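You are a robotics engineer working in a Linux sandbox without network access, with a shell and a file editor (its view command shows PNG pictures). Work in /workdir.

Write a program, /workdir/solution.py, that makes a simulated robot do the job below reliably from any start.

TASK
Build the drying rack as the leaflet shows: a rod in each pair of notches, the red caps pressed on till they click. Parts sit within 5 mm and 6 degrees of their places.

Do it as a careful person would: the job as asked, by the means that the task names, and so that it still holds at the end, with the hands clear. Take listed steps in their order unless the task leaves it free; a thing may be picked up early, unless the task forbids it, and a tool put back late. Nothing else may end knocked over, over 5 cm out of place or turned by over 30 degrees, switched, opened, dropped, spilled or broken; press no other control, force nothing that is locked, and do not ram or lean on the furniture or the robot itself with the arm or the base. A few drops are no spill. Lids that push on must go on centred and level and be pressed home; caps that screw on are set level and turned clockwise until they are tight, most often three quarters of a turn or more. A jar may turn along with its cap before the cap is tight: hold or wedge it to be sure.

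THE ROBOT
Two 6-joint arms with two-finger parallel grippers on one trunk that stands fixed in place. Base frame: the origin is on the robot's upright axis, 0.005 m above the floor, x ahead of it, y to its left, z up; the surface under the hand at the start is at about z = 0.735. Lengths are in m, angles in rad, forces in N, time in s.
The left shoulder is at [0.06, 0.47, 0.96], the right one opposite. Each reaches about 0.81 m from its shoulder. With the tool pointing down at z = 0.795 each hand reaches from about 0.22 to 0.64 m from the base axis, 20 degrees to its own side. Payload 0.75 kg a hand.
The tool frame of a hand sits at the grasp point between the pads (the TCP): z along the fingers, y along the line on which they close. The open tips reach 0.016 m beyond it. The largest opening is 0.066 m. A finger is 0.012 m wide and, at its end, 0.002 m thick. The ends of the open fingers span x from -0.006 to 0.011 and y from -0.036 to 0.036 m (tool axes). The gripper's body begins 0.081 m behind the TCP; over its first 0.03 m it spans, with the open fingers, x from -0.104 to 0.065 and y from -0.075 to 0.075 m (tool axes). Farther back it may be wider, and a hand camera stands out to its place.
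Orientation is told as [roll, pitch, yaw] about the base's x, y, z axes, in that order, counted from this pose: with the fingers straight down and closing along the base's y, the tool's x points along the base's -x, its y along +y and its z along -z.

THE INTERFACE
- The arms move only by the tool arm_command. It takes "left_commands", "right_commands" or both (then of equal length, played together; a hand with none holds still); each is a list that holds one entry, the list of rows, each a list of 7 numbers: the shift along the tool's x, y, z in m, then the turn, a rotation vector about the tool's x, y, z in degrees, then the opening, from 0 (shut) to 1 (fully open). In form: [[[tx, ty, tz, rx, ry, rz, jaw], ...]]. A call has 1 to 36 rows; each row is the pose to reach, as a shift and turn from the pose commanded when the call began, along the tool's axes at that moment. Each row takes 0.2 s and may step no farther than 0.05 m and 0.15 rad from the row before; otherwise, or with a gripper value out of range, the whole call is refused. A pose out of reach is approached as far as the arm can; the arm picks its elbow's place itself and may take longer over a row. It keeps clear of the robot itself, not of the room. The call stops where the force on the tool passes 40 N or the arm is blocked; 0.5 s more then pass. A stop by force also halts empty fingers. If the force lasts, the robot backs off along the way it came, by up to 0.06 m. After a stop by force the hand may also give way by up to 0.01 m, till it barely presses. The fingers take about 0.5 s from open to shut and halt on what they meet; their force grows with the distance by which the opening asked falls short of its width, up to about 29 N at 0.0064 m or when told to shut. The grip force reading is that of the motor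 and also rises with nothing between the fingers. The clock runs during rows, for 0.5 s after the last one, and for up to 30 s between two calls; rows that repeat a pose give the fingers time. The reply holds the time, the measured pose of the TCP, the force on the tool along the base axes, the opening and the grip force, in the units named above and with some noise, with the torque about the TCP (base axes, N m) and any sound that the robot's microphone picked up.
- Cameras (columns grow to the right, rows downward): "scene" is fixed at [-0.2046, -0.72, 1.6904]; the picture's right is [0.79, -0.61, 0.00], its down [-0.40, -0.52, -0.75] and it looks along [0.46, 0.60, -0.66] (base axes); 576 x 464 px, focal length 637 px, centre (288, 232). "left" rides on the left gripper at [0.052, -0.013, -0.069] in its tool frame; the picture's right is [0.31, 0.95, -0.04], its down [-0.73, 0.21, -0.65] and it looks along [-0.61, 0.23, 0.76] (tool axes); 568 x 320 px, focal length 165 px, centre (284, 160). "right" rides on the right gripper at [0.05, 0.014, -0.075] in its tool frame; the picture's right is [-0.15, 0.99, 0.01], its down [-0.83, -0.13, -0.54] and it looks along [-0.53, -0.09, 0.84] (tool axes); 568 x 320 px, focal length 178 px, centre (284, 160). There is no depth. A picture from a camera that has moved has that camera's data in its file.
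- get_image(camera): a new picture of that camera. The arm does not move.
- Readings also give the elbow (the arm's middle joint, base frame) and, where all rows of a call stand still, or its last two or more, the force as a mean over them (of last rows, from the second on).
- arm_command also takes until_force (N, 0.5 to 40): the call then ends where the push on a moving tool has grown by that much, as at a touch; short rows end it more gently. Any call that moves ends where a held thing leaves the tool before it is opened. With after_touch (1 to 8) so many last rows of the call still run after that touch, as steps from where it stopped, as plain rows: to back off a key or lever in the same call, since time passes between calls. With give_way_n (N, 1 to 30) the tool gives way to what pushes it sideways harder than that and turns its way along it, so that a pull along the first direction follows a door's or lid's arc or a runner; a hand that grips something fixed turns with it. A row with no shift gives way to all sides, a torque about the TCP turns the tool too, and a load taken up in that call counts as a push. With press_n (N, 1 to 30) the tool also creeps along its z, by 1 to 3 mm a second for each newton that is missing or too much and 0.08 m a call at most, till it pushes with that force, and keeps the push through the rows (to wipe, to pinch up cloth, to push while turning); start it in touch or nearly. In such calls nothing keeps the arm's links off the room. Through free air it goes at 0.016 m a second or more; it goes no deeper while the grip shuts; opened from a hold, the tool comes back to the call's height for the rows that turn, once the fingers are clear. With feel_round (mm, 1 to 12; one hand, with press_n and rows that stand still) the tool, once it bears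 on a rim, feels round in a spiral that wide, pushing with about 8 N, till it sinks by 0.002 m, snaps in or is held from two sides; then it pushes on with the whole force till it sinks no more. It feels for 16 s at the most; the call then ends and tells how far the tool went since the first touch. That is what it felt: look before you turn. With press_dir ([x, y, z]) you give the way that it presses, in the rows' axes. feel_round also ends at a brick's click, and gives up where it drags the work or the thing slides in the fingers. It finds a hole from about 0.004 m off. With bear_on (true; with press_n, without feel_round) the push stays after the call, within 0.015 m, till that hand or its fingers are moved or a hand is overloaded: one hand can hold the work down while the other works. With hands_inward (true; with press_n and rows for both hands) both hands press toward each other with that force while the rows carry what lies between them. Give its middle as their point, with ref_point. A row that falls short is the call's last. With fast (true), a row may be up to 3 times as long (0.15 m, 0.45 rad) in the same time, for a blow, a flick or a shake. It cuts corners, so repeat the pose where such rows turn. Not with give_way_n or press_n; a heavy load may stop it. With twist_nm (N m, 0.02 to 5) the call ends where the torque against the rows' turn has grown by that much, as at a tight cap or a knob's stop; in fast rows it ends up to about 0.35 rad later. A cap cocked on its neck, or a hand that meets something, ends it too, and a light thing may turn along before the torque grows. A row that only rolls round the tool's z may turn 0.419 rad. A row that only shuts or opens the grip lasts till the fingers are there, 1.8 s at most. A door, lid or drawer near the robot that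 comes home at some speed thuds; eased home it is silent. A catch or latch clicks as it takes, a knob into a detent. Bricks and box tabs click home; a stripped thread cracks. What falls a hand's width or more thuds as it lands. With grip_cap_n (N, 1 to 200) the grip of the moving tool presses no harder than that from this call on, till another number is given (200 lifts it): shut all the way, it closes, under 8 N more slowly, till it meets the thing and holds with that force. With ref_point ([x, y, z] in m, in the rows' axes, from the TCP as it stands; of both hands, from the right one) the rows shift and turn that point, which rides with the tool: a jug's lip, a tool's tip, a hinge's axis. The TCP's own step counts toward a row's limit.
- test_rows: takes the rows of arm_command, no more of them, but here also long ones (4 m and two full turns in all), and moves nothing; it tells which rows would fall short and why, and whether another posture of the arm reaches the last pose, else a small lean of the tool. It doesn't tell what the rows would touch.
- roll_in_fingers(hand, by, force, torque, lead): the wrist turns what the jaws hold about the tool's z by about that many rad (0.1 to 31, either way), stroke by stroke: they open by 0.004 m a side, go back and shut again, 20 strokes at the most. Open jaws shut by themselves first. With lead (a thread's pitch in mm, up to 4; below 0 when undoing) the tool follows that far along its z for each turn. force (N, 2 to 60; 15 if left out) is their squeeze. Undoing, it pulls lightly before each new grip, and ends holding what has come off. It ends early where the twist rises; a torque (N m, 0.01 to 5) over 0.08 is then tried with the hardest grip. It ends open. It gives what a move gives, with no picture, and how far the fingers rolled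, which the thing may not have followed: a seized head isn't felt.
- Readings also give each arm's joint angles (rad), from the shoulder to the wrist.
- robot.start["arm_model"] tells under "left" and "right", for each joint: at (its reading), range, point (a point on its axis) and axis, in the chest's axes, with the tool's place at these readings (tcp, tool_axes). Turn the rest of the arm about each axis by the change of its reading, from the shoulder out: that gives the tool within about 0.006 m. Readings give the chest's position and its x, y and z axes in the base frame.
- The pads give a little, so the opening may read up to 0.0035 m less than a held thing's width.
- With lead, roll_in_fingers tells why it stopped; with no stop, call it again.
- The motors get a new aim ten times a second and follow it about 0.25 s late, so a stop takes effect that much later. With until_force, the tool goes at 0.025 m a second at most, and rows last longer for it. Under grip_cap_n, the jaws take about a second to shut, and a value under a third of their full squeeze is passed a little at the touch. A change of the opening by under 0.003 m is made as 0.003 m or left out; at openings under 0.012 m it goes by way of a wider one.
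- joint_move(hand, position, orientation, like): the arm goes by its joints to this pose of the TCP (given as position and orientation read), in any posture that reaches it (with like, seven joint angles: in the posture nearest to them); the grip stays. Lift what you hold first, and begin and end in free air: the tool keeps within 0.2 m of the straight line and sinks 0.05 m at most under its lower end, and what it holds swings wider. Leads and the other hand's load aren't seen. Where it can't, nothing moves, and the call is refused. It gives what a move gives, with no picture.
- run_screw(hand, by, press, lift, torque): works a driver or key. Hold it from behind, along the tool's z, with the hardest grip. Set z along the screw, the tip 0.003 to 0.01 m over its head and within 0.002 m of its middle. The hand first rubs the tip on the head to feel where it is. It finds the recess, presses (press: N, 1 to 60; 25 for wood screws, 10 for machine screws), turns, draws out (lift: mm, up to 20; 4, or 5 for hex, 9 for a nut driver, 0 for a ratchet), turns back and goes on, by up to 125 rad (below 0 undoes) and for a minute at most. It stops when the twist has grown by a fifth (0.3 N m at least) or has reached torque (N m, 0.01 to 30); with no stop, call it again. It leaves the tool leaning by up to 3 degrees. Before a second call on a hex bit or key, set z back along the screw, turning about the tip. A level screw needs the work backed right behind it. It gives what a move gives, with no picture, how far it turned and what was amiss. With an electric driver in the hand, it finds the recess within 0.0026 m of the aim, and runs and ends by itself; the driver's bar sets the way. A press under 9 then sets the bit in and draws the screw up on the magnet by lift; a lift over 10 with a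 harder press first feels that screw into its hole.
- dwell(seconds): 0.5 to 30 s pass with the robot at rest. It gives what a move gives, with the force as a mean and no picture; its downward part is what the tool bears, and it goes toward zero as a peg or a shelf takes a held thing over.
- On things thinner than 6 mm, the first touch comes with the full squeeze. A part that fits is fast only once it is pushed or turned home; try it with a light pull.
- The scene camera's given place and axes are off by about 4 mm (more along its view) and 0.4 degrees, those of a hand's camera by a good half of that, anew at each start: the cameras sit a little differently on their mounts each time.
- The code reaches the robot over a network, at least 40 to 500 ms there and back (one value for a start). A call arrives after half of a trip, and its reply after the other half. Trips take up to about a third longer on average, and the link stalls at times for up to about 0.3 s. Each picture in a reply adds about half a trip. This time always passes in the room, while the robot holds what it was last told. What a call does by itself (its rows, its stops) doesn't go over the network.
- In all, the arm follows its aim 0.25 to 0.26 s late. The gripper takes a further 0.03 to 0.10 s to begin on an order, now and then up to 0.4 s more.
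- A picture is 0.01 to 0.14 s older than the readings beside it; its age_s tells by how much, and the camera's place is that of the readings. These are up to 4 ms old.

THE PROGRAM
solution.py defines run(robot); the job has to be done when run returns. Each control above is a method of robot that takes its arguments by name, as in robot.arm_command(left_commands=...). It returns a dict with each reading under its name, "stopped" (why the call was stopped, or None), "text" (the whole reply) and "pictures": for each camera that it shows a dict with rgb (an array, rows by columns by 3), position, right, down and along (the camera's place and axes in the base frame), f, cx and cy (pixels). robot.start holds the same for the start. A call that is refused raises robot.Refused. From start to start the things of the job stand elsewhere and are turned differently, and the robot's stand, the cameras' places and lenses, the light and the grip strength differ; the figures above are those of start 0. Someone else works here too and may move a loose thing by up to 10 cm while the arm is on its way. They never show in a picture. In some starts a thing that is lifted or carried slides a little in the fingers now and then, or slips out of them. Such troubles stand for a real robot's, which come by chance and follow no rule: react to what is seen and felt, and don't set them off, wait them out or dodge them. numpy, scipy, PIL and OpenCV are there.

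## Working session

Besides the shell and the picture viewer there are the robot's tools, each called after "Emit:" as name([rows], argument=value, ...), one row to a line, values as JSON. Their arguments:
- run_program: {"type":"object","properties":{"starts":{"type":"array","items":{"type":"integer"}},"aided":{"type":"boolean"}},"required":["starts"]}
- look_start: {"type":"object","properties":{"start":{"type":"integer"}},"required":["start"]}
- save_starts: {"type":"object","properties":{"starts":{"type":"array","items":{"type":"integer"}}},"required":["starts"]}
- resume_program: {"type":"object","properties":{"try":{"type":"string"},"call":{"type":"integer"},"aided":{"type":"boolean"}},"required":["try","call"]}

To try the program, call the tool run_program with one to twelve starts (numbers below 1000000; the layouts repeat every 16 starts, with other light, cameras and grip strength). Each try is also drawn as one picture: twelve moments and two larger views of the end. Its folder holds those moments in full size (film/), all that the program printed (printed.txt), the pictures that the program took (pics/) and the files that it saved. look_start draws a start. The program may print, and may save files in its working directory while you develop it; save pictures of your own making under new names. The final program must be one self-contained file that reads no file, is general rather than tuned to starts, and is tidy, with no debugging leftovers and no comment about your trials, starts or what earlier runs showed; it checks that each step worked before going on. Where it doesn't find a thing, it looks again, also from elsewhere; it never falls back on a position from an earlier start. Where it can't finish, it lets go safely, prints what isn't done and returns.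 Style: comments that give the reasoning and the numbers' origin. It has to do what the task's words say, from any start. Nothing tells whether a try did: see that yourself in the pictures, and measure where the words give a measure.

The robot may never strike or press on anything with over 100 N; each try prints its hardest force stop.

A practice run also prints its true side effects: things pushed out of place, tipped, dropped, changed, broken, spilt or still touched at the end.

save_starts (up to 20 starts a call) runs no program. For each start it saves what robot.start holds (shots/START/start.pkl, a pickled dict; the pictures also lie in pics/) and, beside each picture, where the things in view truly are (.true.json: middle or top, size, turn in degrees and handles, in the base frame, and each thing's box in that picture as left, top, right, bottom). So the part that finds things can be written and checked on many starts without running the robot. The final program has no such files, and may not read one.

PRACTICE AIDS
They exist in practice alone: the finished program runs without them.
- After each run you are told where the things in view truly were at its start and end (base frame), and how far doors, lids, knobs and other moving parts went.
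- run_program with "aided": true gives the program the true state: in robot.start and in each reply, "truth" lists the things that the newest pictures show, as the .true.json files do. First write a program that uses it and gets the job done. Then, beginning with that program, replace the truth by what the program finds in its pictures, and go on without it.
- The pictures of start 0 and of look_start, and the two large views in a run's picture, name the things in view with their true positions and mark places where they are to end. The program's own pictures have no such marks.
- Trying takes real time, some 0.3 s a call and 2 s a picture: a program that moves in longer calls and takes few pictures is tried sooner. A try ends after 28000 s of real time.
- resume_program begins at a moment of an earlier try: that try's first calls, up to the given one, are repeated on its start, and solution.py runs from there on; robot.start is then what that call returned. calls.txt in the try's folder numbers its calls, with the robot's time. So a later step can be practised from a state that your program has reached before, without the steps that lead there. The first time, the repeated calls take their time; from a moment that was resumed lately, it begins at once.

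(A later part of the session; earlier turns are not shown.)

```bash
cd /workdir && cat src/d_*.py src/e_*.py
```

```text
# ---------------------------------------------------------------- what is known, and how well

def spread(shift_mm, turn_deg):
    """Six standard deviations from one or three of each sort."""
    return np.r_[np.ones(3) * shift_mm * MM, np.ones(3) * turn_deg * DEG]


def both(R):
    """Turns a shift and a rotation vector alike."""
    return np.kron(np.eye(2), R)


def carried(J, lever):
    """How a point moves that rides, at the end of the lever, on a frame that moves by J."""
    return np.r_[J[:3] + np.cross(J[3:].T, lever).T, J[3:]]


def overhang(borders, points):
    """How far some points are beyond the borders of what is surely table; below zero within them."""
    return (points[..., :2] @ borders[:, :2].T + borders[:, 2]).max(-1)


class Thing:
    """A part of the kit. Its pose is told in its parent's frame: the table's, a hand's or the base's."""

    def __init__(self, kind):
        self.kind, self.parent, self.local = kind, None, None
        self.snags = []     # tool poses in which the fingers met something else on their way to it
        self.origin = None  # the berth that it was taken from
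        self.rims = None    # points on the tray's rim beside it, if that was looked for

    @property
    def shape(self):
        return SHAPES[self.kind]

    @property
    def is_known(self):
        return self.parent.is_known if isinstance(self.parent, Thing) else self.parent is not None


class Belief:
    """One Kalman filter over the parts' poses and the errors of the arms and cameras.

    The readings are off by degrees, the fits have some 0.4 mm of play. But nearly all of the error
    stays the same through a run (joint zeros, sag, mounts), so every picture helps to take it out.
    """

    PLAY = spread(0.6, 0.18)  # what is left after that, and changes with the posture

    def __init__(self):
        self.things = [Thing(kind) for kind, count in KIT.items() for _ in range(count)]
        self.base = self.things[0]
        # The spreads are those that the task tells for sizes, stand, cameras and readings.
        prior = {"scale": [0.04], "table": [0.008], "scene": spread((4, 4, 8), 0.4)}
        for hand in HANDS:
            prior[hand, "zero"] = np.array([1.3, 1.3, 1.5, 2, 2, 2]) * DEG
            prior[hand, "sag"] = np.array([0, 1, 1.5, 3, 3, 0]) * DEG  # per metre of lever
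            prior[hand, "stand"] = np.full(3, 3.5 * MM)
            prior[hand, "mount"] = spread(2.5, 0.3)
            prior[hand, "play"] = self.PLAY
        prior.update({thing: np.zeros(6) for thing in self.things})
        ends = np.cumsum([len(v) for v in prior.values()])
        self.slot = {name: slice(end - len(v), end) for (name, v), end in zip(prior.items(), ends)}
        self.prior = np.concatenate(list(prior.values()))
        self.x, self.P = np.zeros(ends[-1]), np.diag(self.prior ** 2)
        self.reading = {}  # each arm's joint angles
        self.opening = {}  # of each hand
        self.mount = {}    # each camera's given pose: on its tool, or in the room
        self.limbs = {}
        self.bound_for = {hand: [] for hand in HANDS}  # postures that the other arm has to leave room for
        self.leaflet = np.zeros((0, 18, 4))

    def __getitem__(self, name):
        return self.x[self.slot[name]]

    @property
    def scale(self):
        return np.exp(self["scale"][0])

    @property
    def table(self):
        return 0.738 + self["table"][0]

    def sag(self, hand, q):
        """True less read joint angles, near this posture."""
        return self[hand, "zero"] + self[hand, "sag"] * jacobian(hand, q)[2]

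    def posture(self, hand):
        return self.reading[hand] + self.sag(hand, self.reading[hand])

    def reading_for(self, hand, T):
        """What the joints will read when the tool truly is at T."""
        q = inverse(hand, shifted(T @ inv(nudge(self[hand, "play"])), -self[hand, "stand"]))
        return q - self.sag(hand, q - self[hand, "zero"])

    def read(self, hand, q):
        """Takes in new joint angles. The farther the arm went, the less is known of its play."""
        keep = np.exp(-norm(q - self.reading.get(hand, q)) / 0.4)
        s = self.slot[hand, "play"]
        self.x[s] *= keep
        self.P[s] *= keep
        self.P[:, s] *= keep
        self.P[s, s] += np.diag((1 - keep ** 2) * self.PLAY ** 2)
        self.reading[hand] = q

    def frame(self, what):
        """The pose of the table, a tool or a thing, and how it shifts and turns with the state."""
        J = np.zeros((6, len(self.x)))
        if what == "table":
            J[2, self.slot["table"]] = 1
            return pose(self.table * EZ), J
        if what in HANDS:
            q = self.posture(what)
            joints = jacobian(what, q)
            J[:, self.slot[what, "zero"]], J[:, self.slot[what, "sag"]] = joints, joints * joints[2]
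            J[:3, self.slot[what, "stand"]] = np.eye(3)
            return self.child(shifted(forward(what, q)[2], self[what, "stand"]), J, (what, "play"))
        return self.child(*self.frame(what.parent), what, what.local)

    def child(self, T, J, name, local=np.eye(4)):
        C = T @ local @ nudge(self[name])
        J = carried(J, C[:3, 3] - T[:3, 3])
        J[:, self.slot[name]] = both(C[:3, :3])
        return C, J

    def camera(self, name):
        if name == "scene":
            return self.child(self.mount[name], np.zeros((6, len(self.x))), name)
        return self.child(*self.frame(name), (name, "mount"), self.mount[name])

    def where(self, what):
        return self.frame(what)[0]

    def relative(self, camera, thing):
        """A thing's pose before a camera, and how that (in its own axes) and its size go with the state."""
        (C, Jc), (T, J) = self.camera(camera), self.frame(thing)
        G = both(T[:3, :3].T) @ (J - carried(Jc, T[:3, 3] - C[:3, 3]))
        return inv(C) @ T, np.r_[G, np.eye(1, len(self.x), self.slot["scale"].start)]

    def learn(self, G, S, information, pull):
        """The Kalman update, from the normal equations of a fit whose unknowns had the covariance S."""
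        PG = self.P @ G.T
        gain = PG @ inv(np.eye(len(G)) + information @ S)
        self.x = self.x + gain @ pull
        self.P = self.P - gain @ information @ PG.T
        self.P = (self.P + self.P.T) / 2
        for thing in self.known():
            thing.local = thing.local @ nudge(self[thing])
            self.x[self.slot[thing]] = 0

    def put(self, thing, parent, T, sigma, frame=None):
        """Starts afresh with a thing: it is at T, give or take sigma, and goes with the parent."""
        s = self.slot[thing]
        self.P[s] = self.P[:, s] = 0
        thing.parent, thing.local = parent, inv(self.where(parent)) @ T
        self.doubt(thing, sigma, frame)

    def doubt(self, thing, sigma, frame=None):
        """The thing may have moved by sigma along and about a frame's axes; without one, about its own middle."""
        T, frame = self.where(thing), pose(self.middle(thing)) if frame is None else frame
        A = both(T[:3, :3].T) @ carried(both(frame[:3, :3]) * sigma, T[:3, 3] - frame[:3, 3])
        A[5] *= not thing.shape.is_round  # a spin that can't be seen is left alone
        self.P[self.slot[thing], self.slot[thing]] += A @ A.T

    def unsettle(self, thing, times=1.0):
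        """Allows for the small moves that go unnoticed: a slide between the pads, a nudge on the table."""
        if thing.parent in HANDS:
            self.doubt(thing, times * spread((3, 0.3, 2), (0.3, 3, 0.3)), self.where(thing.parent))
        elif thing is self.base:
            self.doubt(thing, times * spread((2, 2, 0), (0, 0, 0.5)))
        else:
            self.doubt(thing, times * spread((1.5, 1.5, 1), 0.8))

    def loosen(self, hand):
        """Under a changed load the slack in an arm's gears falls differently."""
        s = self.slot[hand, "play"]
        self.P[s, s] += np.diag(spread(1.5, 0.4) ** 2)

    def uncertainty(self, a, b, point):
        """Covariance of the offset between two things, where they meet."""
        Ja, Jb = (carried(J, point - T[:3, 3])[:3] for T, J in (self.frame(a), self.frame(b)))
        return (Ja - Jb) @ self.P @ (Ja - Jb).T

    def known(self):
        return [thing for thing in self.things if thing.is_known]

    def missing(self, kind):
        return [thing for thing in self.on(None) if thing.kind == kind]

    def on(self, parent):
        return [thing for thing in self.things if thing.parent == parent]

    def balls(self, thing, T=None):
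        balls = thing.shape.balls * self.scale
        return np.c_[apply(self.where(thing) if T is None else T, balls[:, :3]), balls[:, 3]]

    def middle(self, thing):
        return self.balls(thing)[:, :3].mean(0)

    def berth(self, thing, T=None):
        """A level frame at the middle of a lying part, with x along it."""
        T = self.where(thing) if T is None else T
        return pose(self.balls(thing, T)[:, :3].mean(0), axes_along(EZ, T[:3, 2 * thing.shape.is_round] + 1e-3 * EX))

    def borders(self):
        """The table's edges aren't known, but there is table between the places where things lie or have lain."""
        corners = []
        for thing in self.things:
            berth = self.berth(thing) if thing.parent == "table" else thing.origin
            if berth is not None:
                x, y = thing.shape.length / 2, thing.shape.width / 2
                corners += list(apply(berth, list(itertools.product((-x, x), (-y, y), (0,))))[:, :2])
        return ConvexHull(corners).equations

    def landmarks(self, thing, T=None):
        """Some points along the top of a thing, for a camera to aim at."""
        balls = self.balls(thing, T)
        balls = balls[np.linspace(0, len(balls) - 1, 12).astype(int)]
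        return balls[:, :3] + balls[:, 3:] * EZ

    def arm_solids(self, hand, grow, q=None, camera=True):
        links = forward(hand, self.posture(hand) if q is None else q)
        links = [shifted(T, self[hand, "stand"]) for T in links]
        return [placed(limb.solid[None], limb.frame(links, self.opening[hand]), 1, grow * (1 if limb.finger else 3))
                for limb in self.limbs[hand][:None if camera else -1]]

    def arm_balls(self, hand, q=None, opening=None):
        links = forward(hand, self.posture(hand) if q is None else q)
        return np.concatenate([np.c_[apply(limb.frame(links, opening or self.opening[hand]), limb.skin)
                                     + self[hand, "stand"], np.full(len(limb.skin), 0.002 if limb.finger else 0.01)]
                               for limb in self.limbs[hand]])

    def solids(self, things):
        return np.concatenate([TRUNK[:0]] + [placed(thing.shape.solids, self.where(thing), self.scale, -0.3 * MM)
                                             for thing in things])

    def screens(self, camera, but=(), q=None):
        """All that can hide something from a camera. The arms are grown a little, to keep off their outlines."""
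        solids = [self.solids(thing for thing in self.known() if thing not in but)]
        for hand in HANDS:
            solids += self.arm_solids(hand, MM, q, False) if hand == camera else self.arm_solids(hand, 2 * MM)
        return np.concatenate([*solids, TRUNK])


# ---------------------------------------------------------------- seeing

OPPONENTS = np.float32([[0.33, 1, 0.5], [0.33, -1, 0.5], [0.33, 0, -1]])  # brightness and two colour differences
DICE = np.random.default_rng(0)

Fit = namedtuple("Fit", "support weakest length share pose update")


def soft(x):
    return np.clip(0.5 + x, 0, 1)


def agreement(slopes, angle):
    """1 where the colour changes only along the angle, 0.25 where it has no direction, 0 where only across."""
    cosine = (slopes[..., 1] * np.cos(2 * angle) + slopes[..., 2] * np.sin(2 * angle)) / (slopes[..., 0] + 1e-3)
    return np.square((1 + cosine) / 2)


class View:
    """One picture, with the maps that are drawn from it."""

    def __init__(self, camera, picture):
        self.camera, self.rgb, self.f = camera, np.array(picture["rgb"]), picture["f"]
        self.centre = np.array([picture["cx"], picture["cy"]]) - 0.5
        self.size = np.array(self.rgb.shape[1::-1])
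        u, _, v = np.linalg.svd(np.c_[picture["right"], picture["down"], picture["along"]])
        self.given = pose(picture["position"], u @ v)
        smooth = cv2.GaussianBlur(self.rgb.astype(np.float32), (0, 0), 0.6)
        self.colour = smooth @ OPPONENTS
        h, s, v = cv2.split(cv2.cvtColor(smooth / 255, cv2.COLOR_RGB2HSV))
        self.paint = {name: soft((stray - abs(wrap(h - hue, 360))) / 8) * soft(2 * (s - pale) / abs(pale))
                      * soft((rich - s) * 10) * soft((v - dark) * 10)
                      for name, (hue, stray, pale, rich, dark) in PAINTS.items()}
        self.near_paint = np.array([cv2.dilate(like, np.ones((5, 5))) for like in self.paint.values()])
        gx, gy = cv2.Sobel(self.colour, -1, 1, 0) / 8, cv2.Sobel(self.colour, -1, 0, 1) / 8
        xx, xy, yy = (np.einsum("ijk,ijk->ij", a, b) for a, b in ((gx, gx), (gx, gy), (gy, gy)))
        self.slopes = np.dstack([xx + yy, xx - yy, 2 * xy])  # squared, and as a vector at twice their angle
        self.grain = 3 + 1.5 * np.percentile(xx + yy, 40)    # squared slope that noise and texture make
        self.maps = {}

    def project(self, points):
        return points[..., :2] / np.maximum(points[..., 2:], 1e-6) * self.f + self.centre

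    def pixels(self, uv):
        return np.moveaxis(np.rint(uv).clip(0, self.size - 1).astype(int), -1, 0)

    def shows(self, points, border=3):
        uv = self.project(points)
        return np.all((uv > border) & (uv < self.size - 1 - border), -1) & (points[..., 2] > 0.02)

    def ridges(self, blur):
        """Edge strength in eight directions, blurred, less that of the surroundings so that clutter doesn't draw."""
        if blur not in self.maps:
            power = self.slopes[..., 0]
            strength = np.sqrt(power) / (np.sqrt(power) + 8)
            layers = [strength * agreement(self.slopes, np.float32(i * np.pi / 8)) ** 2 for i in range(8)]
            self.maps[blur] = blur * np.array([cv2.GaussianBlur(a, (0, 0), blur) - cv2.blur(a, (8 * blur + 5,) * 2)
                                               for a in layers])
        return self.maps[blur]

    def likeness(self, other, uv):
        """How much of the edges about some pixels another picture shares: 0.9 or so if nothing has moved."""
        x, y = self.pixels(uv + 5 * DICE.normal(size=(9, *uv.shape)))
        power = np.array([self.slopes[y, x, 0], other.slopes[y, x, 0]])
        return power.min(0).sum() / power.max(0).sum()

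    def edges_near(self, uv, normal, reach, paints):
        """For each place, how far along its normal the likeliest edge lies, and how much that one counts."""
        steps = np.arange(-reach - 1, reach + 1.01, 0.5)
        grid = (uv[:, None] + steps[:, None] * normal[:, None]).astype(np.float32)
        along = np.float32(normal[:, None, ::-1] * (1, -1))
< truncated lines 318-322 >
...peak = (b >= a) & (b > c)
        offset = steps[2:-2] + peak * 0.25 * (a - c) / np.minimum(a - 2 * b + c, -1e-6)
        x, y = self.pixels(grid[:, 2:-2])
        lined_up = agreement(cv2.remap(self.slopes, grid[:, 2:-2], None, cv2.INTER_LINEAR), heading(normal.T)[:, None])
        worth = peak * self.near_paint[paints[:, None], y, x] * soft(2 * lined_up - 1) * b ** 2 / (b ** 2 + self.grain)
        best = np.arange(len(uv)), (worth * b ** 0.35 * np.exp(-2 * (offset / reach) ** 2)).argmax(1)
        return offset[best], worth[best]


class Fitter:
    """Lays a thing's edges onto one picture, starting from where it is believed to be.

    The unknowns are its pose (6) and size, a shift of the picture (2) and a swelling of round flanks.
    The last three, and a little of the others, stand for what shading and blur do to all edges alike.
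    """

    SLACK = np.r_[spread(0.12, 0.04), 0.002, 0.15, 0.15, 0.5]

    def __init__(self, belief, view, thing):
        self.belief, self.view, self.thing = belief, view, thing
        self.T, G = belief.relative(view.camera, thing)
        self.G = np.pad(G, ((0, 3), (0, 0)))
        self.S = self.G @ belief.P @ self.G.T + np.diag(self.SLACK ** 2)
        self.u = np.zeros(10)

    def model(self):
        T, size = self.T @ nudge(self.u[:6]), self.belief.scale * np.exp(self.u[6])
        return T, size, inv(T)[:3, 3] / size

    def choose_visible(self):
        belief, shape = self.belief, self.thing.shape
        T, size, eye = self.model()
        points = shape.outline(eye)[0]
        framed = self.view.shows(apply(T, points * size))
        if framed.sum() < 8:
            return False
        facing = ~hidden(placed(shape.solids, pose(), 1, -0.2 * MM), eye, points)
        seen = np.flatnonzero(framed & facing)
        # What stands in front has moved by its share of the correction found so far.
        kept, belief.x = belief.x, belief.x + belief.P @ self.G.T @ np.linalg.solve(self.S, self.u)
        C = belief.camera(self.view.camera)[0]
        rays = apply(C @ T, points[seen] * size) - C[:3, 3]
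        lost = hidden(belief.screens(self.view.camera, [self.thing]), C[:3, 3], C[:3, 3] + rays)
        # An outline doesn't show against a part of the same paint.
        alike = [other for other in belief.known() if other is not self.thing and other.shape.paint == shape.paint]
        lost |= hidden(belief.solids(alike), C[:3, 3], C[:3, 3] + 4 * rays)
        belief.x, self.seen = kept, seen[~lost]
        self.paints, self.telling = shape.paints[self.seen], shape.telling[self.seen]
        self.share = self.telling.sum() / max(1, shape.telling[facing].sum())
        return len(self.seen) >= 8

    def samples(self):
        """Pixels, normals and lengths of the visible edge samples, and how the pixels go with the unknowns."""
        T, size, eye = self.model()
        points, outward = (a[self.seen] for a in self.thing.shape.outline(eye))
        points, steps = points * size, self.thing.shape.edges[self.seen, 3:6] * size
        ahead = apply(T, points)
        depth = ahead[:, 2, None, None]
        D = self.view.f / depth * (T[:2, :3] - ahead[:, :2, None] / depth * T[2, :3])
        step, swell = (D @ steps[..., None])[..., 0], unit((D @ outward[..., None])[..., 0])
        J = np.concatenate([D, np.cross(points[:, None], D), D @ points[..., None],
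                            np.tile(np.eye(2), (len(D), 1, 1)), swell[..., None]], -1)
        uv = self.view.project(ahead) + J[..., 7:] @ self.u[7:]
        return uv, unit(step[:, ::-1] * (-1, 1)), norm(step), J

    def search(self):
        """Breeds guesses against ever sharper edge maps, where the doubt is more than a pixel."""
        uv, normal, length, J = self.samples()
        weight = length.clip(0, 4) * self.telling
        pick = DICE.choice(len(uv), 200, p=weight / weight.sum())
        root = np.linalg.cholesky(self.S)
        uv, J, layer = uv[pick], J[pick] @ root, np.rint(heading(normal[pick].T) * 8 / np.pi).astype(int) % 8
        doubt = np.sqrt(np.square(J).sum((1, 2)).mean())
        if doubt < 1.3:
            return
        guesses = DICE.normal(size=(2500, 10)) * np.linspace(0, 2.6, 2500)[:, None] ** 0.5
        for blur in [b for b in (4, 4, 2, 2, 1, 1) if b < 0.5 * doubt or b == 1]:
            x, y = self.view.pixels(uv + np.tensordot(guesses, J, (1, 2)))
            paint = 0.3 + 0.7 * self.view.near_paint[self.paints[pick], y, x]
            score = (self.view.ridges(blur)[layer, y, x] * paint).mean(1) - 0.002 * norm(guesses) ** 2
            best = guesses[np.argsort(-score)[:40]]
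            a, b, c = best[DICE.integers(40, size=(3, 1000))]
            guesses = a + 0.6 * DICE.random((1000, 1)) * (b - c) + DICE.normal(size=a.shape) * 0.5 * blur / doubt
            guesses[:40] = best
        self.u = root @ best[0]

    def run(self):
        """The fit, or None if the thing isn't in sight. Of its edges, share are in sight and support there."""
        if not self.choose_visible():
            return None
        self.search()
        if self.u.any() and not self.choose_visible():
            return None
        for reach in (4, 4, 3, 3, 2, 2, 2):
            uv, normal, length, J = self.samples()
            J = np.einsum("ni,nij->nj", normal, J)
            offset, worth = self.view.edges_near(uv, normal, reach, self.paints)
            weight = (length / 3).clip(0, 1) * worth / (1 + (4 * offset / reach) ** 2) ** 1.5
            weight *= 1 / 0.45 ** 2 / (1 + weight.sum() / 100)  # 0.45 px each, and neighbours err together
            information, pull = J.T @ (weight[:, None] * J), J.T @ (weight * (offset + J @ self.u))
            self.u = self.S @ np.linalg.solve(np.eye(10) + information @ self.S, pull)
        there, length = worth * np.exp(-offset ** 4), length.clip(1e-3, 5)
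        support = np.average(there, weights=length * self.telling)
        weakest = min(np.average(there, weights=length * (self.telling == sort)) for sort in set(self.telling))
        surprise = self.u @ np.linalg.solve(self.S, self.u)
        return Fit(support - 0.003 * max(0, surprise - 12), weakest, length.sum(), self.share,
                   self.belief.where(self.thing) @ nudge(self.u[:6]), (self.G, self.S, information, pull))


def bars(belief, view, kind, count):
    """Poses in which a lying part of this kind might be seen: bars of its paint and size that stand out sideways."""
    shape = SHAPES[kind]
    C = belief.camera(view.camera)[0]
    length, width = shape.length * belief.scale, shape.width * belief.scale
    across = min(width / 4, 0.008)
    along = max(length / 32, across)
    flank, n = round((width / 2 + max(0.004, 0.06 * width)) / across), round(length / along) // 2 * 2 + 1
    # The scene camera is searched over all that the arms reach, a hand's camera in the 0.35 m before it.
    middle, radius = ((0.5, 0), 0.72) if view.camera == "scene" else (C[:2, 3] + 0.1 * C[:2, 2], 0.35)
    middle = np.r_[middle, belief.table + 0.02]
    lens = np.array([[view.f, 0, view.centre[0]], [0, view.f, view.centre[1]], [0, 0, 1]])
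    picture = np.dstack([view.colour, view.paint[shape.paint]]).astype(np.float32)
    size = int(2 * radius / along), int(2 * radius / across)
    peaks = []
    for yaw in np.arange(0, np.pi, np.pi / 3 if kind == "cap" else min(0.6 * width / length, 0.1)):
        R = rot(yaw * EZ)
        grid = pose(middle, R) @ np.array([[along, 0, -radius], [0, across, -radius], [0, 0, 0], [0, 0, 1]])
        H = lens @ (inv(C) @ grid)[:3]
        top = cv2.warpPerspective(picture, H, size, flags=cv2.INTER_LINEAR | cv2.WARP_INVERSE_MAP)
        top = cv2.blur(top, (n // 12 * 2 + 1, 1))
        before = H[2, 0] * np.arange(size[0]) + H[2, 1] * np.arange(size[1])[:, None] + H[2, 2] > 0.03
        sides = [(top - np.roll(top, i * flank, 0))[..., :3] for i in (-1, 1)]
        contrast = np.sqrt(np.einsum("ijk,ijk->ij", *sides).clip(0))
        bar = before * cv2.blur(top[..., 3], (1, flank // 2 * 2 + 1)) * contrast / (contrast + 12)
        beyond = cv2.blur(bar, (5, 1))
        score = cv2.blur(bar, (n, 1)) - 0.4 * (np.roll(beyond, n // 2 + 3, 1) + np.roll(beyond, -(n // 2) - 3, 1))
        for j, i in zip(*np.nonzero((score > 0.15) & (score == cv2.dilate(score, np.ones((2 * flank - 1, n)))))):
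            peaks.append((score[j, i], (grid @ (i, j, 1))[:3], R))
    kept = []
    for _, p, R in sorted(peaks, key=lambda peak: -peak[0])[:1000]:
        within_reach = p[0] > 0.19 and min(norm((p - s)[:2]) for s in SHOULDER.values()) < 0.82
        twin = any(np.all(abs((p - T[:3, 3]) @ T[:3, :2]) < (length * 0.6, width * 0.8))
                   and (kind != "base" or abs(R[:, 0] @ T[:3, 0]) > 0.97) for T in kept)
        if within_reach and not twin and len(kept) < count:
            kept.append(pose(p, R))
    return kept


def beside(belief, kind, others):
    """Poses next to long parts: they are laid out in rows, and wood in a pale tray hardly stands out."""
    rows = [other for other in others if kind != "cap" and abs(other.shape.length - SHAPES[kind].length) < 0.005]
    return [belief.berth(other) @ pose(side * EY) for other in rows for side in (-0.037, 0.037)]


def rims_beside(belief, view, cap):
    """Points on the rims that run past a cap: up to two straight edges at their height. A tray's floor is plain."""
    angles = np.arange(0, 360, 4) * DEG
    lines = np.mgrid[0.012:0.03:19j, -0.024:0.024:17j, 0.002:0.002:1j].reshape(3, -1).T
    points = apply(pose(belief.middle(cap), turns(EZ, angles)), lines).reshape(-1, 19, 17, 3)
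    C = belief.camera(view.camera)[0]
    body = placed(belief.solids([cap]), pose(), 1, 2 * MM)
    seen = ~hidden(body, C[:3, 3], 2 * points.reshape(-1, 3) - C[:3, 3]).reshape(points.shape[:3])
    uv = view.project(apply(inv(C), points))
    x, y = view.pixels(uv)
    slopes, across = view.slopes[y, x], heading((uv[:, :, -1:] - uv[:, :, :1]).T).T + np.pi / 2
    worth = agreement(slopes, across) ** 2 * slopes[..., 0] / (slopes[..., 0] + 20 + view.grain)
    scores, rims = (worth * seen).sum(-1) / (seen.sum(-1) + 2), [np.zeros((0, 3))]
    for _ in range(2):
        i, j = np.unravel_index(scores.argmax(), scores.shape)
        if scores[i, j] > 0.27:
            rims.append(points[i, np.argmax(scores[i] > 0.75 * scores[i, j])])  # its inner edge
        scores[abs(np.cos(angles - angles[i])) > 0.15] = 0  # the other one is square to it
    return np.concatenate(rims)


def sized(T, scale):
    return pose(T[..., :3, 3] * scale, T[..., :3, :3])


def apart(balls, others):
    """The gap between two sets of balls; below zero where they overlap."""
    return (norm(balls[:, None, :3] - others[:, :3]) - balls[:, 3:] - others[:, 3]).min(initial=1.0)


def trial(belief, view, thing, T):
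    """Fits a missing thing as if it lay about at T. None where that place is taken or out of sight."""
    def taken(T, share):
        core = belief.balls(thing, T) * (1, 1, 1, share)
        return any(apart(core, belief.balls(other)) < 0 for other in belief.known())

    if taken(T, 0.2):
        return None
    if thing is belief.base:
        belief.put(thing, "table", shifted(T, (belief.table - T[2, 3]) * EZ), spread((12, 12, 0), (0, 0, 5)), T)
    else:  # the longer a bar, the less sure its ends and the surer its direction
        length = thing.shape.length
        belief.put(thing, "table", T, spread((4 + 45 * length, 4, 5), (1, 1.3, 0.45 / length)), belief.berth(thing, T))
    fit = Fitter(belief, view, thing).run()
    thing.parent = None
    return fit if fit and fit.length > 25 and fit.support > 0.3 and not taken(fit.pose, 0.6) else None


def merit(fit):
    """A true part that is well in sight gets over 1.1, wood grain and trays' rims get less."""
    return (fit.support + fit.weakest) * min(1, fit.share / 0.35)


def shows_teeth(belief, view, rail, T):
    """Whether the upper face of a rail at T is notched. Its outline won't tell: that is the same upside down."""
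    top = np.linspace((-72, 0, BAR / 2), (72, 0, BAR / 2), 37) + T[2, :3] * (0, 11, BAR / 2)
    x, y = view.pixels(view.project(apply(inv(belief.camera(view.camera)[0]) @ T, top * MM * belief.scale)))
    painted = view.paint[rail.shape.paint][y, x] > 0.5
    steps = abs(np.diff(np.log(view.colour[y, x, 0] + 10))) * painted[1:] * painted[:-1]
    return np.sum(steps > 0.09) >= 6  # of ten flanks; they change the brightness by 13 % or more, grain by 2 to 6 %


def sightings(belief, view, thing, places):
    """What a picture shows of a missing thing at these places, the likeliest first."""
    def tried(place, poses):
        return list(filter(None, (trial(belief, view, thing, place @ sized(T, belief.scale)) for T in poses)))

    fits = []
    for place in places:
        usual = tried(place, thing.shape.lying)
        odd = tried(place, thing.shape.tumbled if usual and max(map(merit, usual)) < 1.5 else [])
        odd = [fit for fit in odd if "rail" not in thing.kind or not shows_teeth(belief, view, thing, fit.pose)]
        fits += usual + [fit._replace(weakest=fit.weakest - 0.15) for fit in odd]  # with more tries one fits by luck
    return sorted(fits, key=merit, reverse=True)


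def is_plain(belief, view, thing, fit):
    """Whether a picture is fit to settle that a missing thing is there."""
    if thing is belief.base:
        return fit.share > 0.45
    middle = belief.balls(thing, fit.pose)[:, :3].mean(0)
    rings = middle + np.multiply.outer((0.009, 0.024), np.c_[circle(12), np.zeros(12)])
    x, y = view.pixels(view.project(apply(inv(belief.camera(view.camera)[0]), rings)))
    on_it, around = np.median(view.colour[y, x, 1] / (view.colour[y, x, 0] + 10), 1)
    return (norm(middle - view.given[:3, 3]) < 0.28                    # farther off, wood grain is as wide as a rod
            and fit.share > (0.45 if thing.kind == "rod" else 0.8)     # or it doesn't show which way round it lies
            and (thing.kind != "cap" or on_it > around + 0.25))        # a floor can be red, but not redder in one spot


def find(belief, view, kind, least):
    """Takes the missing parts of a kind that a picture shows with that merit into the belief. Gives the other fits."""
    missing, doubtful = belief.missing(kind), []
    places = bars(belief, view, kind, KIT[kind] + 9) + beside(belief, kind, belief.on("table")) if missing else []
    while missing and places:
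        fits, places = sightings(belief, view, missing[0], places), []
        for first in fits:
            fit = trial(belief, view, missing[0], first.pose) if missing and merit(first) > 0.6 else None
            good = fit and min(merit(fit), merit(first)) > max(least, merit(first) - 0.15)
            if good and is_plain(belief, view, missing[0], fit):
                missing[0].parent = "table"
                belief.learn(*fit.update)
                places += beside(belief, kind, [missing.pop(0)])
            elif fit:
                doubtful.append(fit)
    return doubtful
```

```bash
cd /workdir && cat src/g_*.py src/h_*.py
```

```text
# ---------------------------------------------------------------- looking

class Eyes:
    """Takes the pictures, and brings the cameras to where they see well."""

    TRUSTED = 0.45  # a fit with less support is taken to have missed

    def __init__(self, robot, belief, arms):
        self.robot, self.belief, self.arms = robot, belief, arms
        self.last = {camera: View(camera, robot.get_image(camera=camera)["pictures"][camera])
                     for camera in (*HANDS, "scene")}
        belief.mount["scene"] = self.last["scene"].given
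        for hand in HANDS:
            belief.mount[hand] = inv(arms.read_pose(hand)) @ self.last[hand].given
            belief.limbs[hand] = limbs(belief.mount[hand][:3, 3])

    def snap(self, camera):
        self.last[camera].maps.clear()  # they are large, and can be drawn anew
        view = self.last[camera] = View(camera, self.robot.get_image(camera=camera)["pictures"][camera])
        self.recall(view)
        return view

    def recall(self, view):
        """A hand camera's place tells where its arm read to be."""
        if view.camera in HANDS:
            self.belief.read(view.camera, inverse(view.camera, view.given @ inv(self.belief.mount[view.camera])))

    def study(self, view, things):
        """Fits the things one by one, so that each narrows the search for the next. Gives those in sight."""
        belief, fits = self.belief, {}
        for thing in things:
            fit = Fitter(belief, view, thing).run()
            if not fit or fit.length < 20:
                continue
            if fit.support < 0.6 and fit.share > 0.35:
                P = belief.P.copy()
                belief.unsettle(thing, 3)
                moved = Fitter(belief, view, thing).run()
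                if moved and moved.share > 0.35 and moved.support > max(0.58, fit.support + 0.15):
                    fit = moved
                else:
                    belief.P = P
            fits[thing] = fit
            if fit.support > self.TRUSTED:
                belief.learn(*fit.update)
        return fits

    def look(self, camera, things):
        """The support that a new picture gives to each of the things that should be in it."""
        if not any(Fitter(self.belief, self.last[camera], thing).choose_visible() for thing in things):
            return {}
        return {thing: fit.support for thing, fit in self.study(self.snap(camera), things).items()}

    def vantage(self, hand, points, things, near=0.14, bonus=None):
        """Takes the free hand to where its camera sees most of the points. False if there is no such place."""
        belief, n = self.belief, 6000
        mount = belief.mount[hand]
        sight = unit(np.c_[DICE.normal(size=(n, 2)), -0.25 - abs(DICE.normal(size=n))])
        distance = near + 0.3 * DICE.random(n) ** 2
        eyes = points.mean(0) - sight * distance[:, None]
        # In the tool's axes the clear part of the picture lies ahead of and between the fingertips.
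        clear = np.c_[DICE.uniform(-0.6, -0.05, n), DICE.uniform(-0.3, 0.3, n), np.ones(n)]
        R = axes_along(sight, DICE.normal(size=(n, 3))) @ axes_along(clear, EX).swapaxes(1, 2)
        tools = pose(eyes - R @ mount[:3, 3], R)
        q = inverse(hand, tools)
        keep = in_range(q) & in_workspace(tools) & (tools[:, 2, 3] > belief.table + 0.07)
        tools, q, eyes, sight, distance = (a[keep] for a in (tools, q, eyes, sight, distance))
        local = apply(inv(tools), points)
        fingers = np.array([placed(limb.solid, limb.frame([pose()] * 3, Arms.FULL_OPENING), 1, 2 * MM)
                            for limb in belief.limbs[hand] if limb.finger])
        framed = (self.last[hand].shows(apply(inv(mount), local), 14)
                  & ~hidden(fingers, mount[:3, 3], local.reshape(-1, 3)).reshape(local.shape[:2]))
        ease = -1.5 * distance - 0.04 * abs(q - belief.posture(hand)).max(1) - 0.05 * strain(q)
        ease += bonus(q, sight) if bonus else 0
        room, rated = Room(belief, hand), []
        plate = belief.solids(thing for thing in belief.known() if thing is belief.base)[:1]
        order = np.argsort(-framed.mean(1) - ease)[:500]
        for i in order[room.gaps(q[order], Arms.FULL_OPENING) > 0.03][:30]:
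            # Wooden parts show best against the base or, seen from the side, against the room.
            plain = hidden(plate, eyes[i], 8 * points - 7 * eyes[i]) | (unit(points - eyes[i])[:, 2] > -0.4)
            shown = framed[i] & ~hidden(belief.screens(hand, things, q[i]), eyes[i], points)
            share = np.mean(shown * (0.8 + 0.2 * plain))
            rated += [(share + ease[i], i)] if share > 0.2 else []
        for _, i in sorted(rated, reverse=True)[:3]:
            try:
                self.arms.travel(hand, tools[i])
                self.arms.grip(hand, Arms.FULL_OPENING)
                return True
            except Setback:
                continue
        return False

    def stand_aside(self, hand):
        """Takes an arm back, out of the other one's way and out of the scene camera's view of the table."""
        belief = self.belief
        table = np.mgrid[0.22:0.72:12j, -0.58:0.58:24j, 0.76:0.76:1j].reshape(3, -1).T
        q = np.array([(pan, lift, bend, 0, np.pi - lift - bend, belief.posture(hand)[5].clip(-2.5, 2.5))
                      for pan in np.linspace(-1.5, 1.5, 13)
                      for lift, bend in ((-0.9, 2.5), (-0.4, 2.05), (0, 1.7), (0.5, 1.1))])
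        tools = shifted(forward(hand, q)[2], belief[hand, "stand"])
        cost = [hidden(np.concatenate(belief.arm_solids(hand, 3 * MM, posture)), belief.mount["scene"][:3, 3],
                       table).mean() for posture in q] + 0.006 * norm(q - belief.posture(hand))
        cost += (Room(belief, hand).gaps(q) < 0.035) | (abs(abs(tools[:, 1, 3]) - 0.58) > 0.24)
        cost += 0.5 * brink(belief, tools[:, :3, 3]) if belief.on(hand) else 0
        if norm(q[cost.argmin()] - belief.posture(hand)) > 0.1:
            self.arms.travel(hand, tools[cost.argmin()])

    def overview(self):
        for hand in sorted(HANDS, key=lambda hand: len(self.belief.on(hand)) + 1.5 * DICE.random()):
            self.stand_aside(hand)
        return self.snap("scene")

    def free_hands(self, point):
        """The hands that hold nothing, the nearer one to a point first."""
        free = [hand for hand in HANDS if not self.belief.on(hand)]
        return sorted(free, key=lambda hand: norm(point - SHOULDER[hand]))

    def close_view(self, points, things=(), slant=0.0, near=0.15):
        """A picture of some points from about above, by the nearer free hand. None if neither gets there."""
        wish = unit(slant * np.r_[unit(DICE.normal(size=2)), 0] - EZ)
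        for hand in self.free_hands(points.mean(0)):
            self.stand_aside(OTHER[hand])
            if self.vantage(hand, points, things, near, lambda q, sight: 0.7 * sight @ wish):
                return self.snap(hand)
        return None

    def confirm(self, thing, least):
        """Whether one of three close pictures gives a thing that much support. In the rack it may be hidden in all."""
        self.belief.unsettle(thing)
        covered = built_in = thing.parent is self.belief.base
        for _ in range(3):
            view = self.close_view(self.belief.landmarks(thing), [thing], 0.8)
            fit = view and self.study(view, dict.fromkeys([self.belief.base, thing])).get(thing)
            if fit and fit.support > least and (built_in or fit.weakest > 0.25):
                return True
            covered &= not fit
        return covered

    def inspect(self, cap):
        """Looks closely at a loose cap. How it lies hardly shows from afar, and it may stand hard by the tray's rim."""
        belief = self.belief
        view = self.close_view(belief.middle(cap) + np.c_[0.025 * circle(12), np.zeros(12)], [cap], 0.25, 0.1)
        belief.unsettle(cap)
        fit = view and self.study(view, [cap]).get(cap)
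        if not fit:
            return
        T, place = belief.where(cap), pose(np.r_[belief.middle(cap)[:2], belief.table + 0.02])
        if fit.support < 0.75:
            cap.parent = None
            better = [rival for rival in sightings(belief, view, cap, [place]) if rival.support > fit.support + 0.07]
            fit = max([fit, *better], key=lambda fit: fit.support)
            belief.put(cap, "table", fit.pose if better else T, spread(1.5, 2))
        if fit.support < 0.55:
            raise Setback("the cap isn't where it was seen", cap)
        cap.rims = rims_beside(belief, view, cap)

    def seek(self, kinds, patience):
        """Finds missing parts by following the best hint that any picture gave, until so many in a row led nowhere.

        The scene camera only gives hints: from there a post is seven pixels wide. Where there are no good ones,
        the table is gone over patch by patch.
        """
        belief, view, in_vain = self.belief, self.last["scene"], -1
        patch = np.c_[0.09 * circle(8), np.zeros(8)] + np.r_[DICE.uniform(-0.05, 0.05, 2), belief.table + 0.03]
        hints = [(0.85, kind, patch + (x, y, 0))
                 for y in (0.1, -0.1, -0.3, -0.5, 0.3, 0.5) for x in (0.33, 0.55) for kind in kinds]
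        visited = np.zeros((0, 3))

        def promise(hint):
            worth, kind, points = hint
            core = np.r_[points.mean(0), 0.003][None]
            taken = len(points) > len(patch) and any(apart(core, belief.balls(other)) < 0 for other in belief.known())
            return worth - 0.3 * np.sum(norm(visited - core[:, :3]) < 0.03) - 9 * (taken or not belief.missing(kind))

        while True:
            known = len(belief.known())
            for kind in kinds if view else ():
                fits = find(belief, view, kind, 1.2 if "rail" in kind else 1.1)
                hints += [(merit(fit), kind, belief.landmarks(Thing(kind), fit.pose)) for fit in fits]
            in_vain = in_vain + 1 if known == len(belief.known()) else 0
            if in_vain == patience or not any(belief.missing(kind) for kind in kinds):
                return
            points = max(hints, key=promise)[2]
            visited = np.r_[visited, [points.mean(0)]]
            view = self.close_view(points, slant=0.3)
            if view:
                self.study(view, [thing for thing in belief.known() if norm(belief.middle(thing) - visited[-1]) < 0.25])

    def find_base(self):
        belief = self.belief
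        belief.base.parent = None
        find(belief, self.overview(), "base", 1)
        for y in (0, 0.25, -0.25):
            if not belief.base.parent and (view := self.close_view(np.c_[0.15 * circle(8) + (0.48, y), [0.9] * 8])):
                find(belief, view, "base", 1)
        if not belief.base.parent:
            raise Setback("the base isn't to be seen")
        if not len(belief.leaflet):
            # The leaflet stands behind the base, roughly square to it, and leans back; this slab is in front of it.
            B = belief.where(belief.base)
            facing = pose(B[:3, 3], rot(0.6 * wrap(heading(B[:3, 1]), np.pi) * EZ))
            slab = box((0, -0.22, 0.06), (0.1, 0.22, 0.4))
            belief.leaflet = placed(slab[None], facing @ pose(0.17 * EX, rot(35 * DEG * EY)))

    def calibrate(self):
        """Each camera looks at the base out of very different postures, which tells the arm's errors apart."""
        belief, base = self.belief, self.belief.base
        belief.x, belief.P = np.zeros(len(belief.x)), np.diag(belief.prior ** 2)
        self.find_base()
        views = [self.last["scene"]]
        points = apply(belief.where(base), base.shape.edges[:, :3] * belief.scale)
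        outline = views[0].project(apply(inv(belief.camera("scene")[0]), points))
        for hand in HANDS:
            postures = [belief.posture(hand)]

            def novelty(q, _):
                return 0.4 * norm((q[:, None] - postures) * (1, 1, 1, 1, 1.5, 0.6)).min(1).clip(0, 1.5)

            for _ in range(6):
                if self.vantage(hand, points[::40], [base], 0.2, novelty):
                    postures.append(belief.posture(hand))
                    views.append(self.snap(hand))
                    self.study(views[-1], [base])
            self.stand_aside(hand)
        views.append(self.snap("scene"))
        if views[0].likeness(views[-1], outline) < 0.6:  # or its move would be taken for errors of the arms
            raise Setback("the base was moved meanwhile")
        # The first fits were reckoned about poses that were degrees off, so all are gone through once more.
        now, agreed = dict(belief.reading), []
        belief.P = np.diag(belief.prior ** 2)
        belief.unsettle(base, 4)
        for view in views:
            self.recall(view)
            agreed += [view.camera for fit in self.study(view, [base]).values() if fit.support > self.TRUSTED]
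        for hand in HANDS:
            belief.read(hand, now[hand])
        if min(agreed.count(hand) for hand in HANDS) < 4:
            raise Setback("the pictures of the base don't agree")


# ---------------------------------------------------------------- where the parts go

class Seat:
    """The place of one part, told by the points at which it rests on the parts before it.

    mates: pairs of a seat and a point (mm) of its part. ledges: the heights (mm) above the end position at
    which the part can catch on its way down. leeway: how far (mm) to the side it may be and still go in.
    force: the push (N) that takes it home.
    """

    def __init__(self, kind, mates=(), ledges=(0,), leeway=3.5, force=2.5):
        self.kind, self.mates, self.force = kind, mates, force
        self.ledges, self.leeway = np.array(ledges) * MM, leeway * MM
        self.rest = 0.0055 if kind == "cap" and ledges[0] else 0  # a cap is only started on its pin, and pressed later
        self.part, self.setbacks = None, 0
        self.checks = 0  # how often the part was found to be home
        self.clicks = 0  # how many had been heard before it came

    @property
    def bearers(self):
        return [seat.part for seat, _ in self.mates]

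    @property
    def hover(self):
        return self.ledges[0] + 0.03

    def points(self, belief, lift=0.0):
        """Where the part meets its bearers when it is so far above the end. Posts guide it along their own axes."""
        guided = min(lift, self.ledges[0])
        return np.array([apply(belief.where(seat.part), [np.array(point) * MM * belief.scale + guided * EZ])[0]
                         for seat, point in self.mates]) + (lift - guided) * EZ

    def pose(self, belief, lift=0.0, like=None):
        """The part's pose there. Of the orientations that are as good, the one nearest to like."""
        points = self.points(belief, lift)
        span = points[-1] - points[0]
        if like is not None and len(points) == 2:
            span = span * np.sign(span @ like[:, 2 if self.kind == "rod" else 0] + 1e-9)
        R = np.eye(3) if len(points) == 1 else axes_along(span, EZ) if self.kind == "rod" else axes_along(EZ, span)
        if like is not None and SHAPES[self.kind].is_round:
            R = swing(like[:, 2], R[:, 2]) @ like
        return pose(points.mean(0), R)

    def misfit(self, belief, part):
        """How high a part is at each bearer, how far to the side of its way at the most, and how much it is turned."""
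        T = belief.where(part)
        lift = T[2, 3] - self.pose(belief)[2, 3]
        wanted, points = self.pose(belief, lift, T[:3, :3]), self.points(belief, lift)
        off = apply(T @ inv(wanted), points) - points
        return lift + off[:, 2], norm(off[:, :2]).max(), norm(gap(wanted, T)[3:])

    def holds_home(self, belief, part):
        """The task allows 5 mm and 6 degrees; the rest is left for what the pictures get wrong."""
        heights, aside, turn = self.misfit(belief, part)
        return -5 * MM < heights.min() and heights.max() < 3 * MM and aside < 3.6 * MM and turn < 5 * DEG


def rack(belief):
    """The seats, in the leaflet's steps. Within a step the far ones come first, so that nothing is reached over."""
    base = Seat("base")
    base.part = belief.base
    ends = [[Seat("post", [(base, (x, y, SOCKET_FLOOR))], [SOCKET_TOP - SOCKET_FLOOR], 2, 9)
             for y in (-SOCKET_Y, SOCKET_Y)] for x in (-SOCKET_X, SOCKET_X)]
    posts = ends[0] + ends[1]
    teal = [Seat("teal rail", [(post, (0, 0, COLLAR)) for post in pair],
                 [POST_LENGTH - COLLAR, SHOULDER_HEIGHT - COLLAR], 2.4, 5) for pair in ends]
    yellow = [Seat("yellow rail", [(post, (0, 0, SHOULDER_HEIGHT)) for post in pair],
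                   [POST_LENGTH - SHOULDER_HEIGHT], 2.4, 5) for pair in ends]
    caps = [Seat("cap", [(post, (0, 0, SHOULDER_HEIGHT + BAR))], [POST_LENGTH - SHOULDER_HEIGHT - BAR], 2.2, 9)
            for post in posts]
    lower, upper = ([Seat("rod", [(rail, (x, 0, BAR + 6)) for rail in rails], [TOOTH - BAR], 2.4, 3) for x in NOTCHES]
                    for rails in (teal, yellow))
    return [posts, teal, lower, yellow, caps, upper]
```

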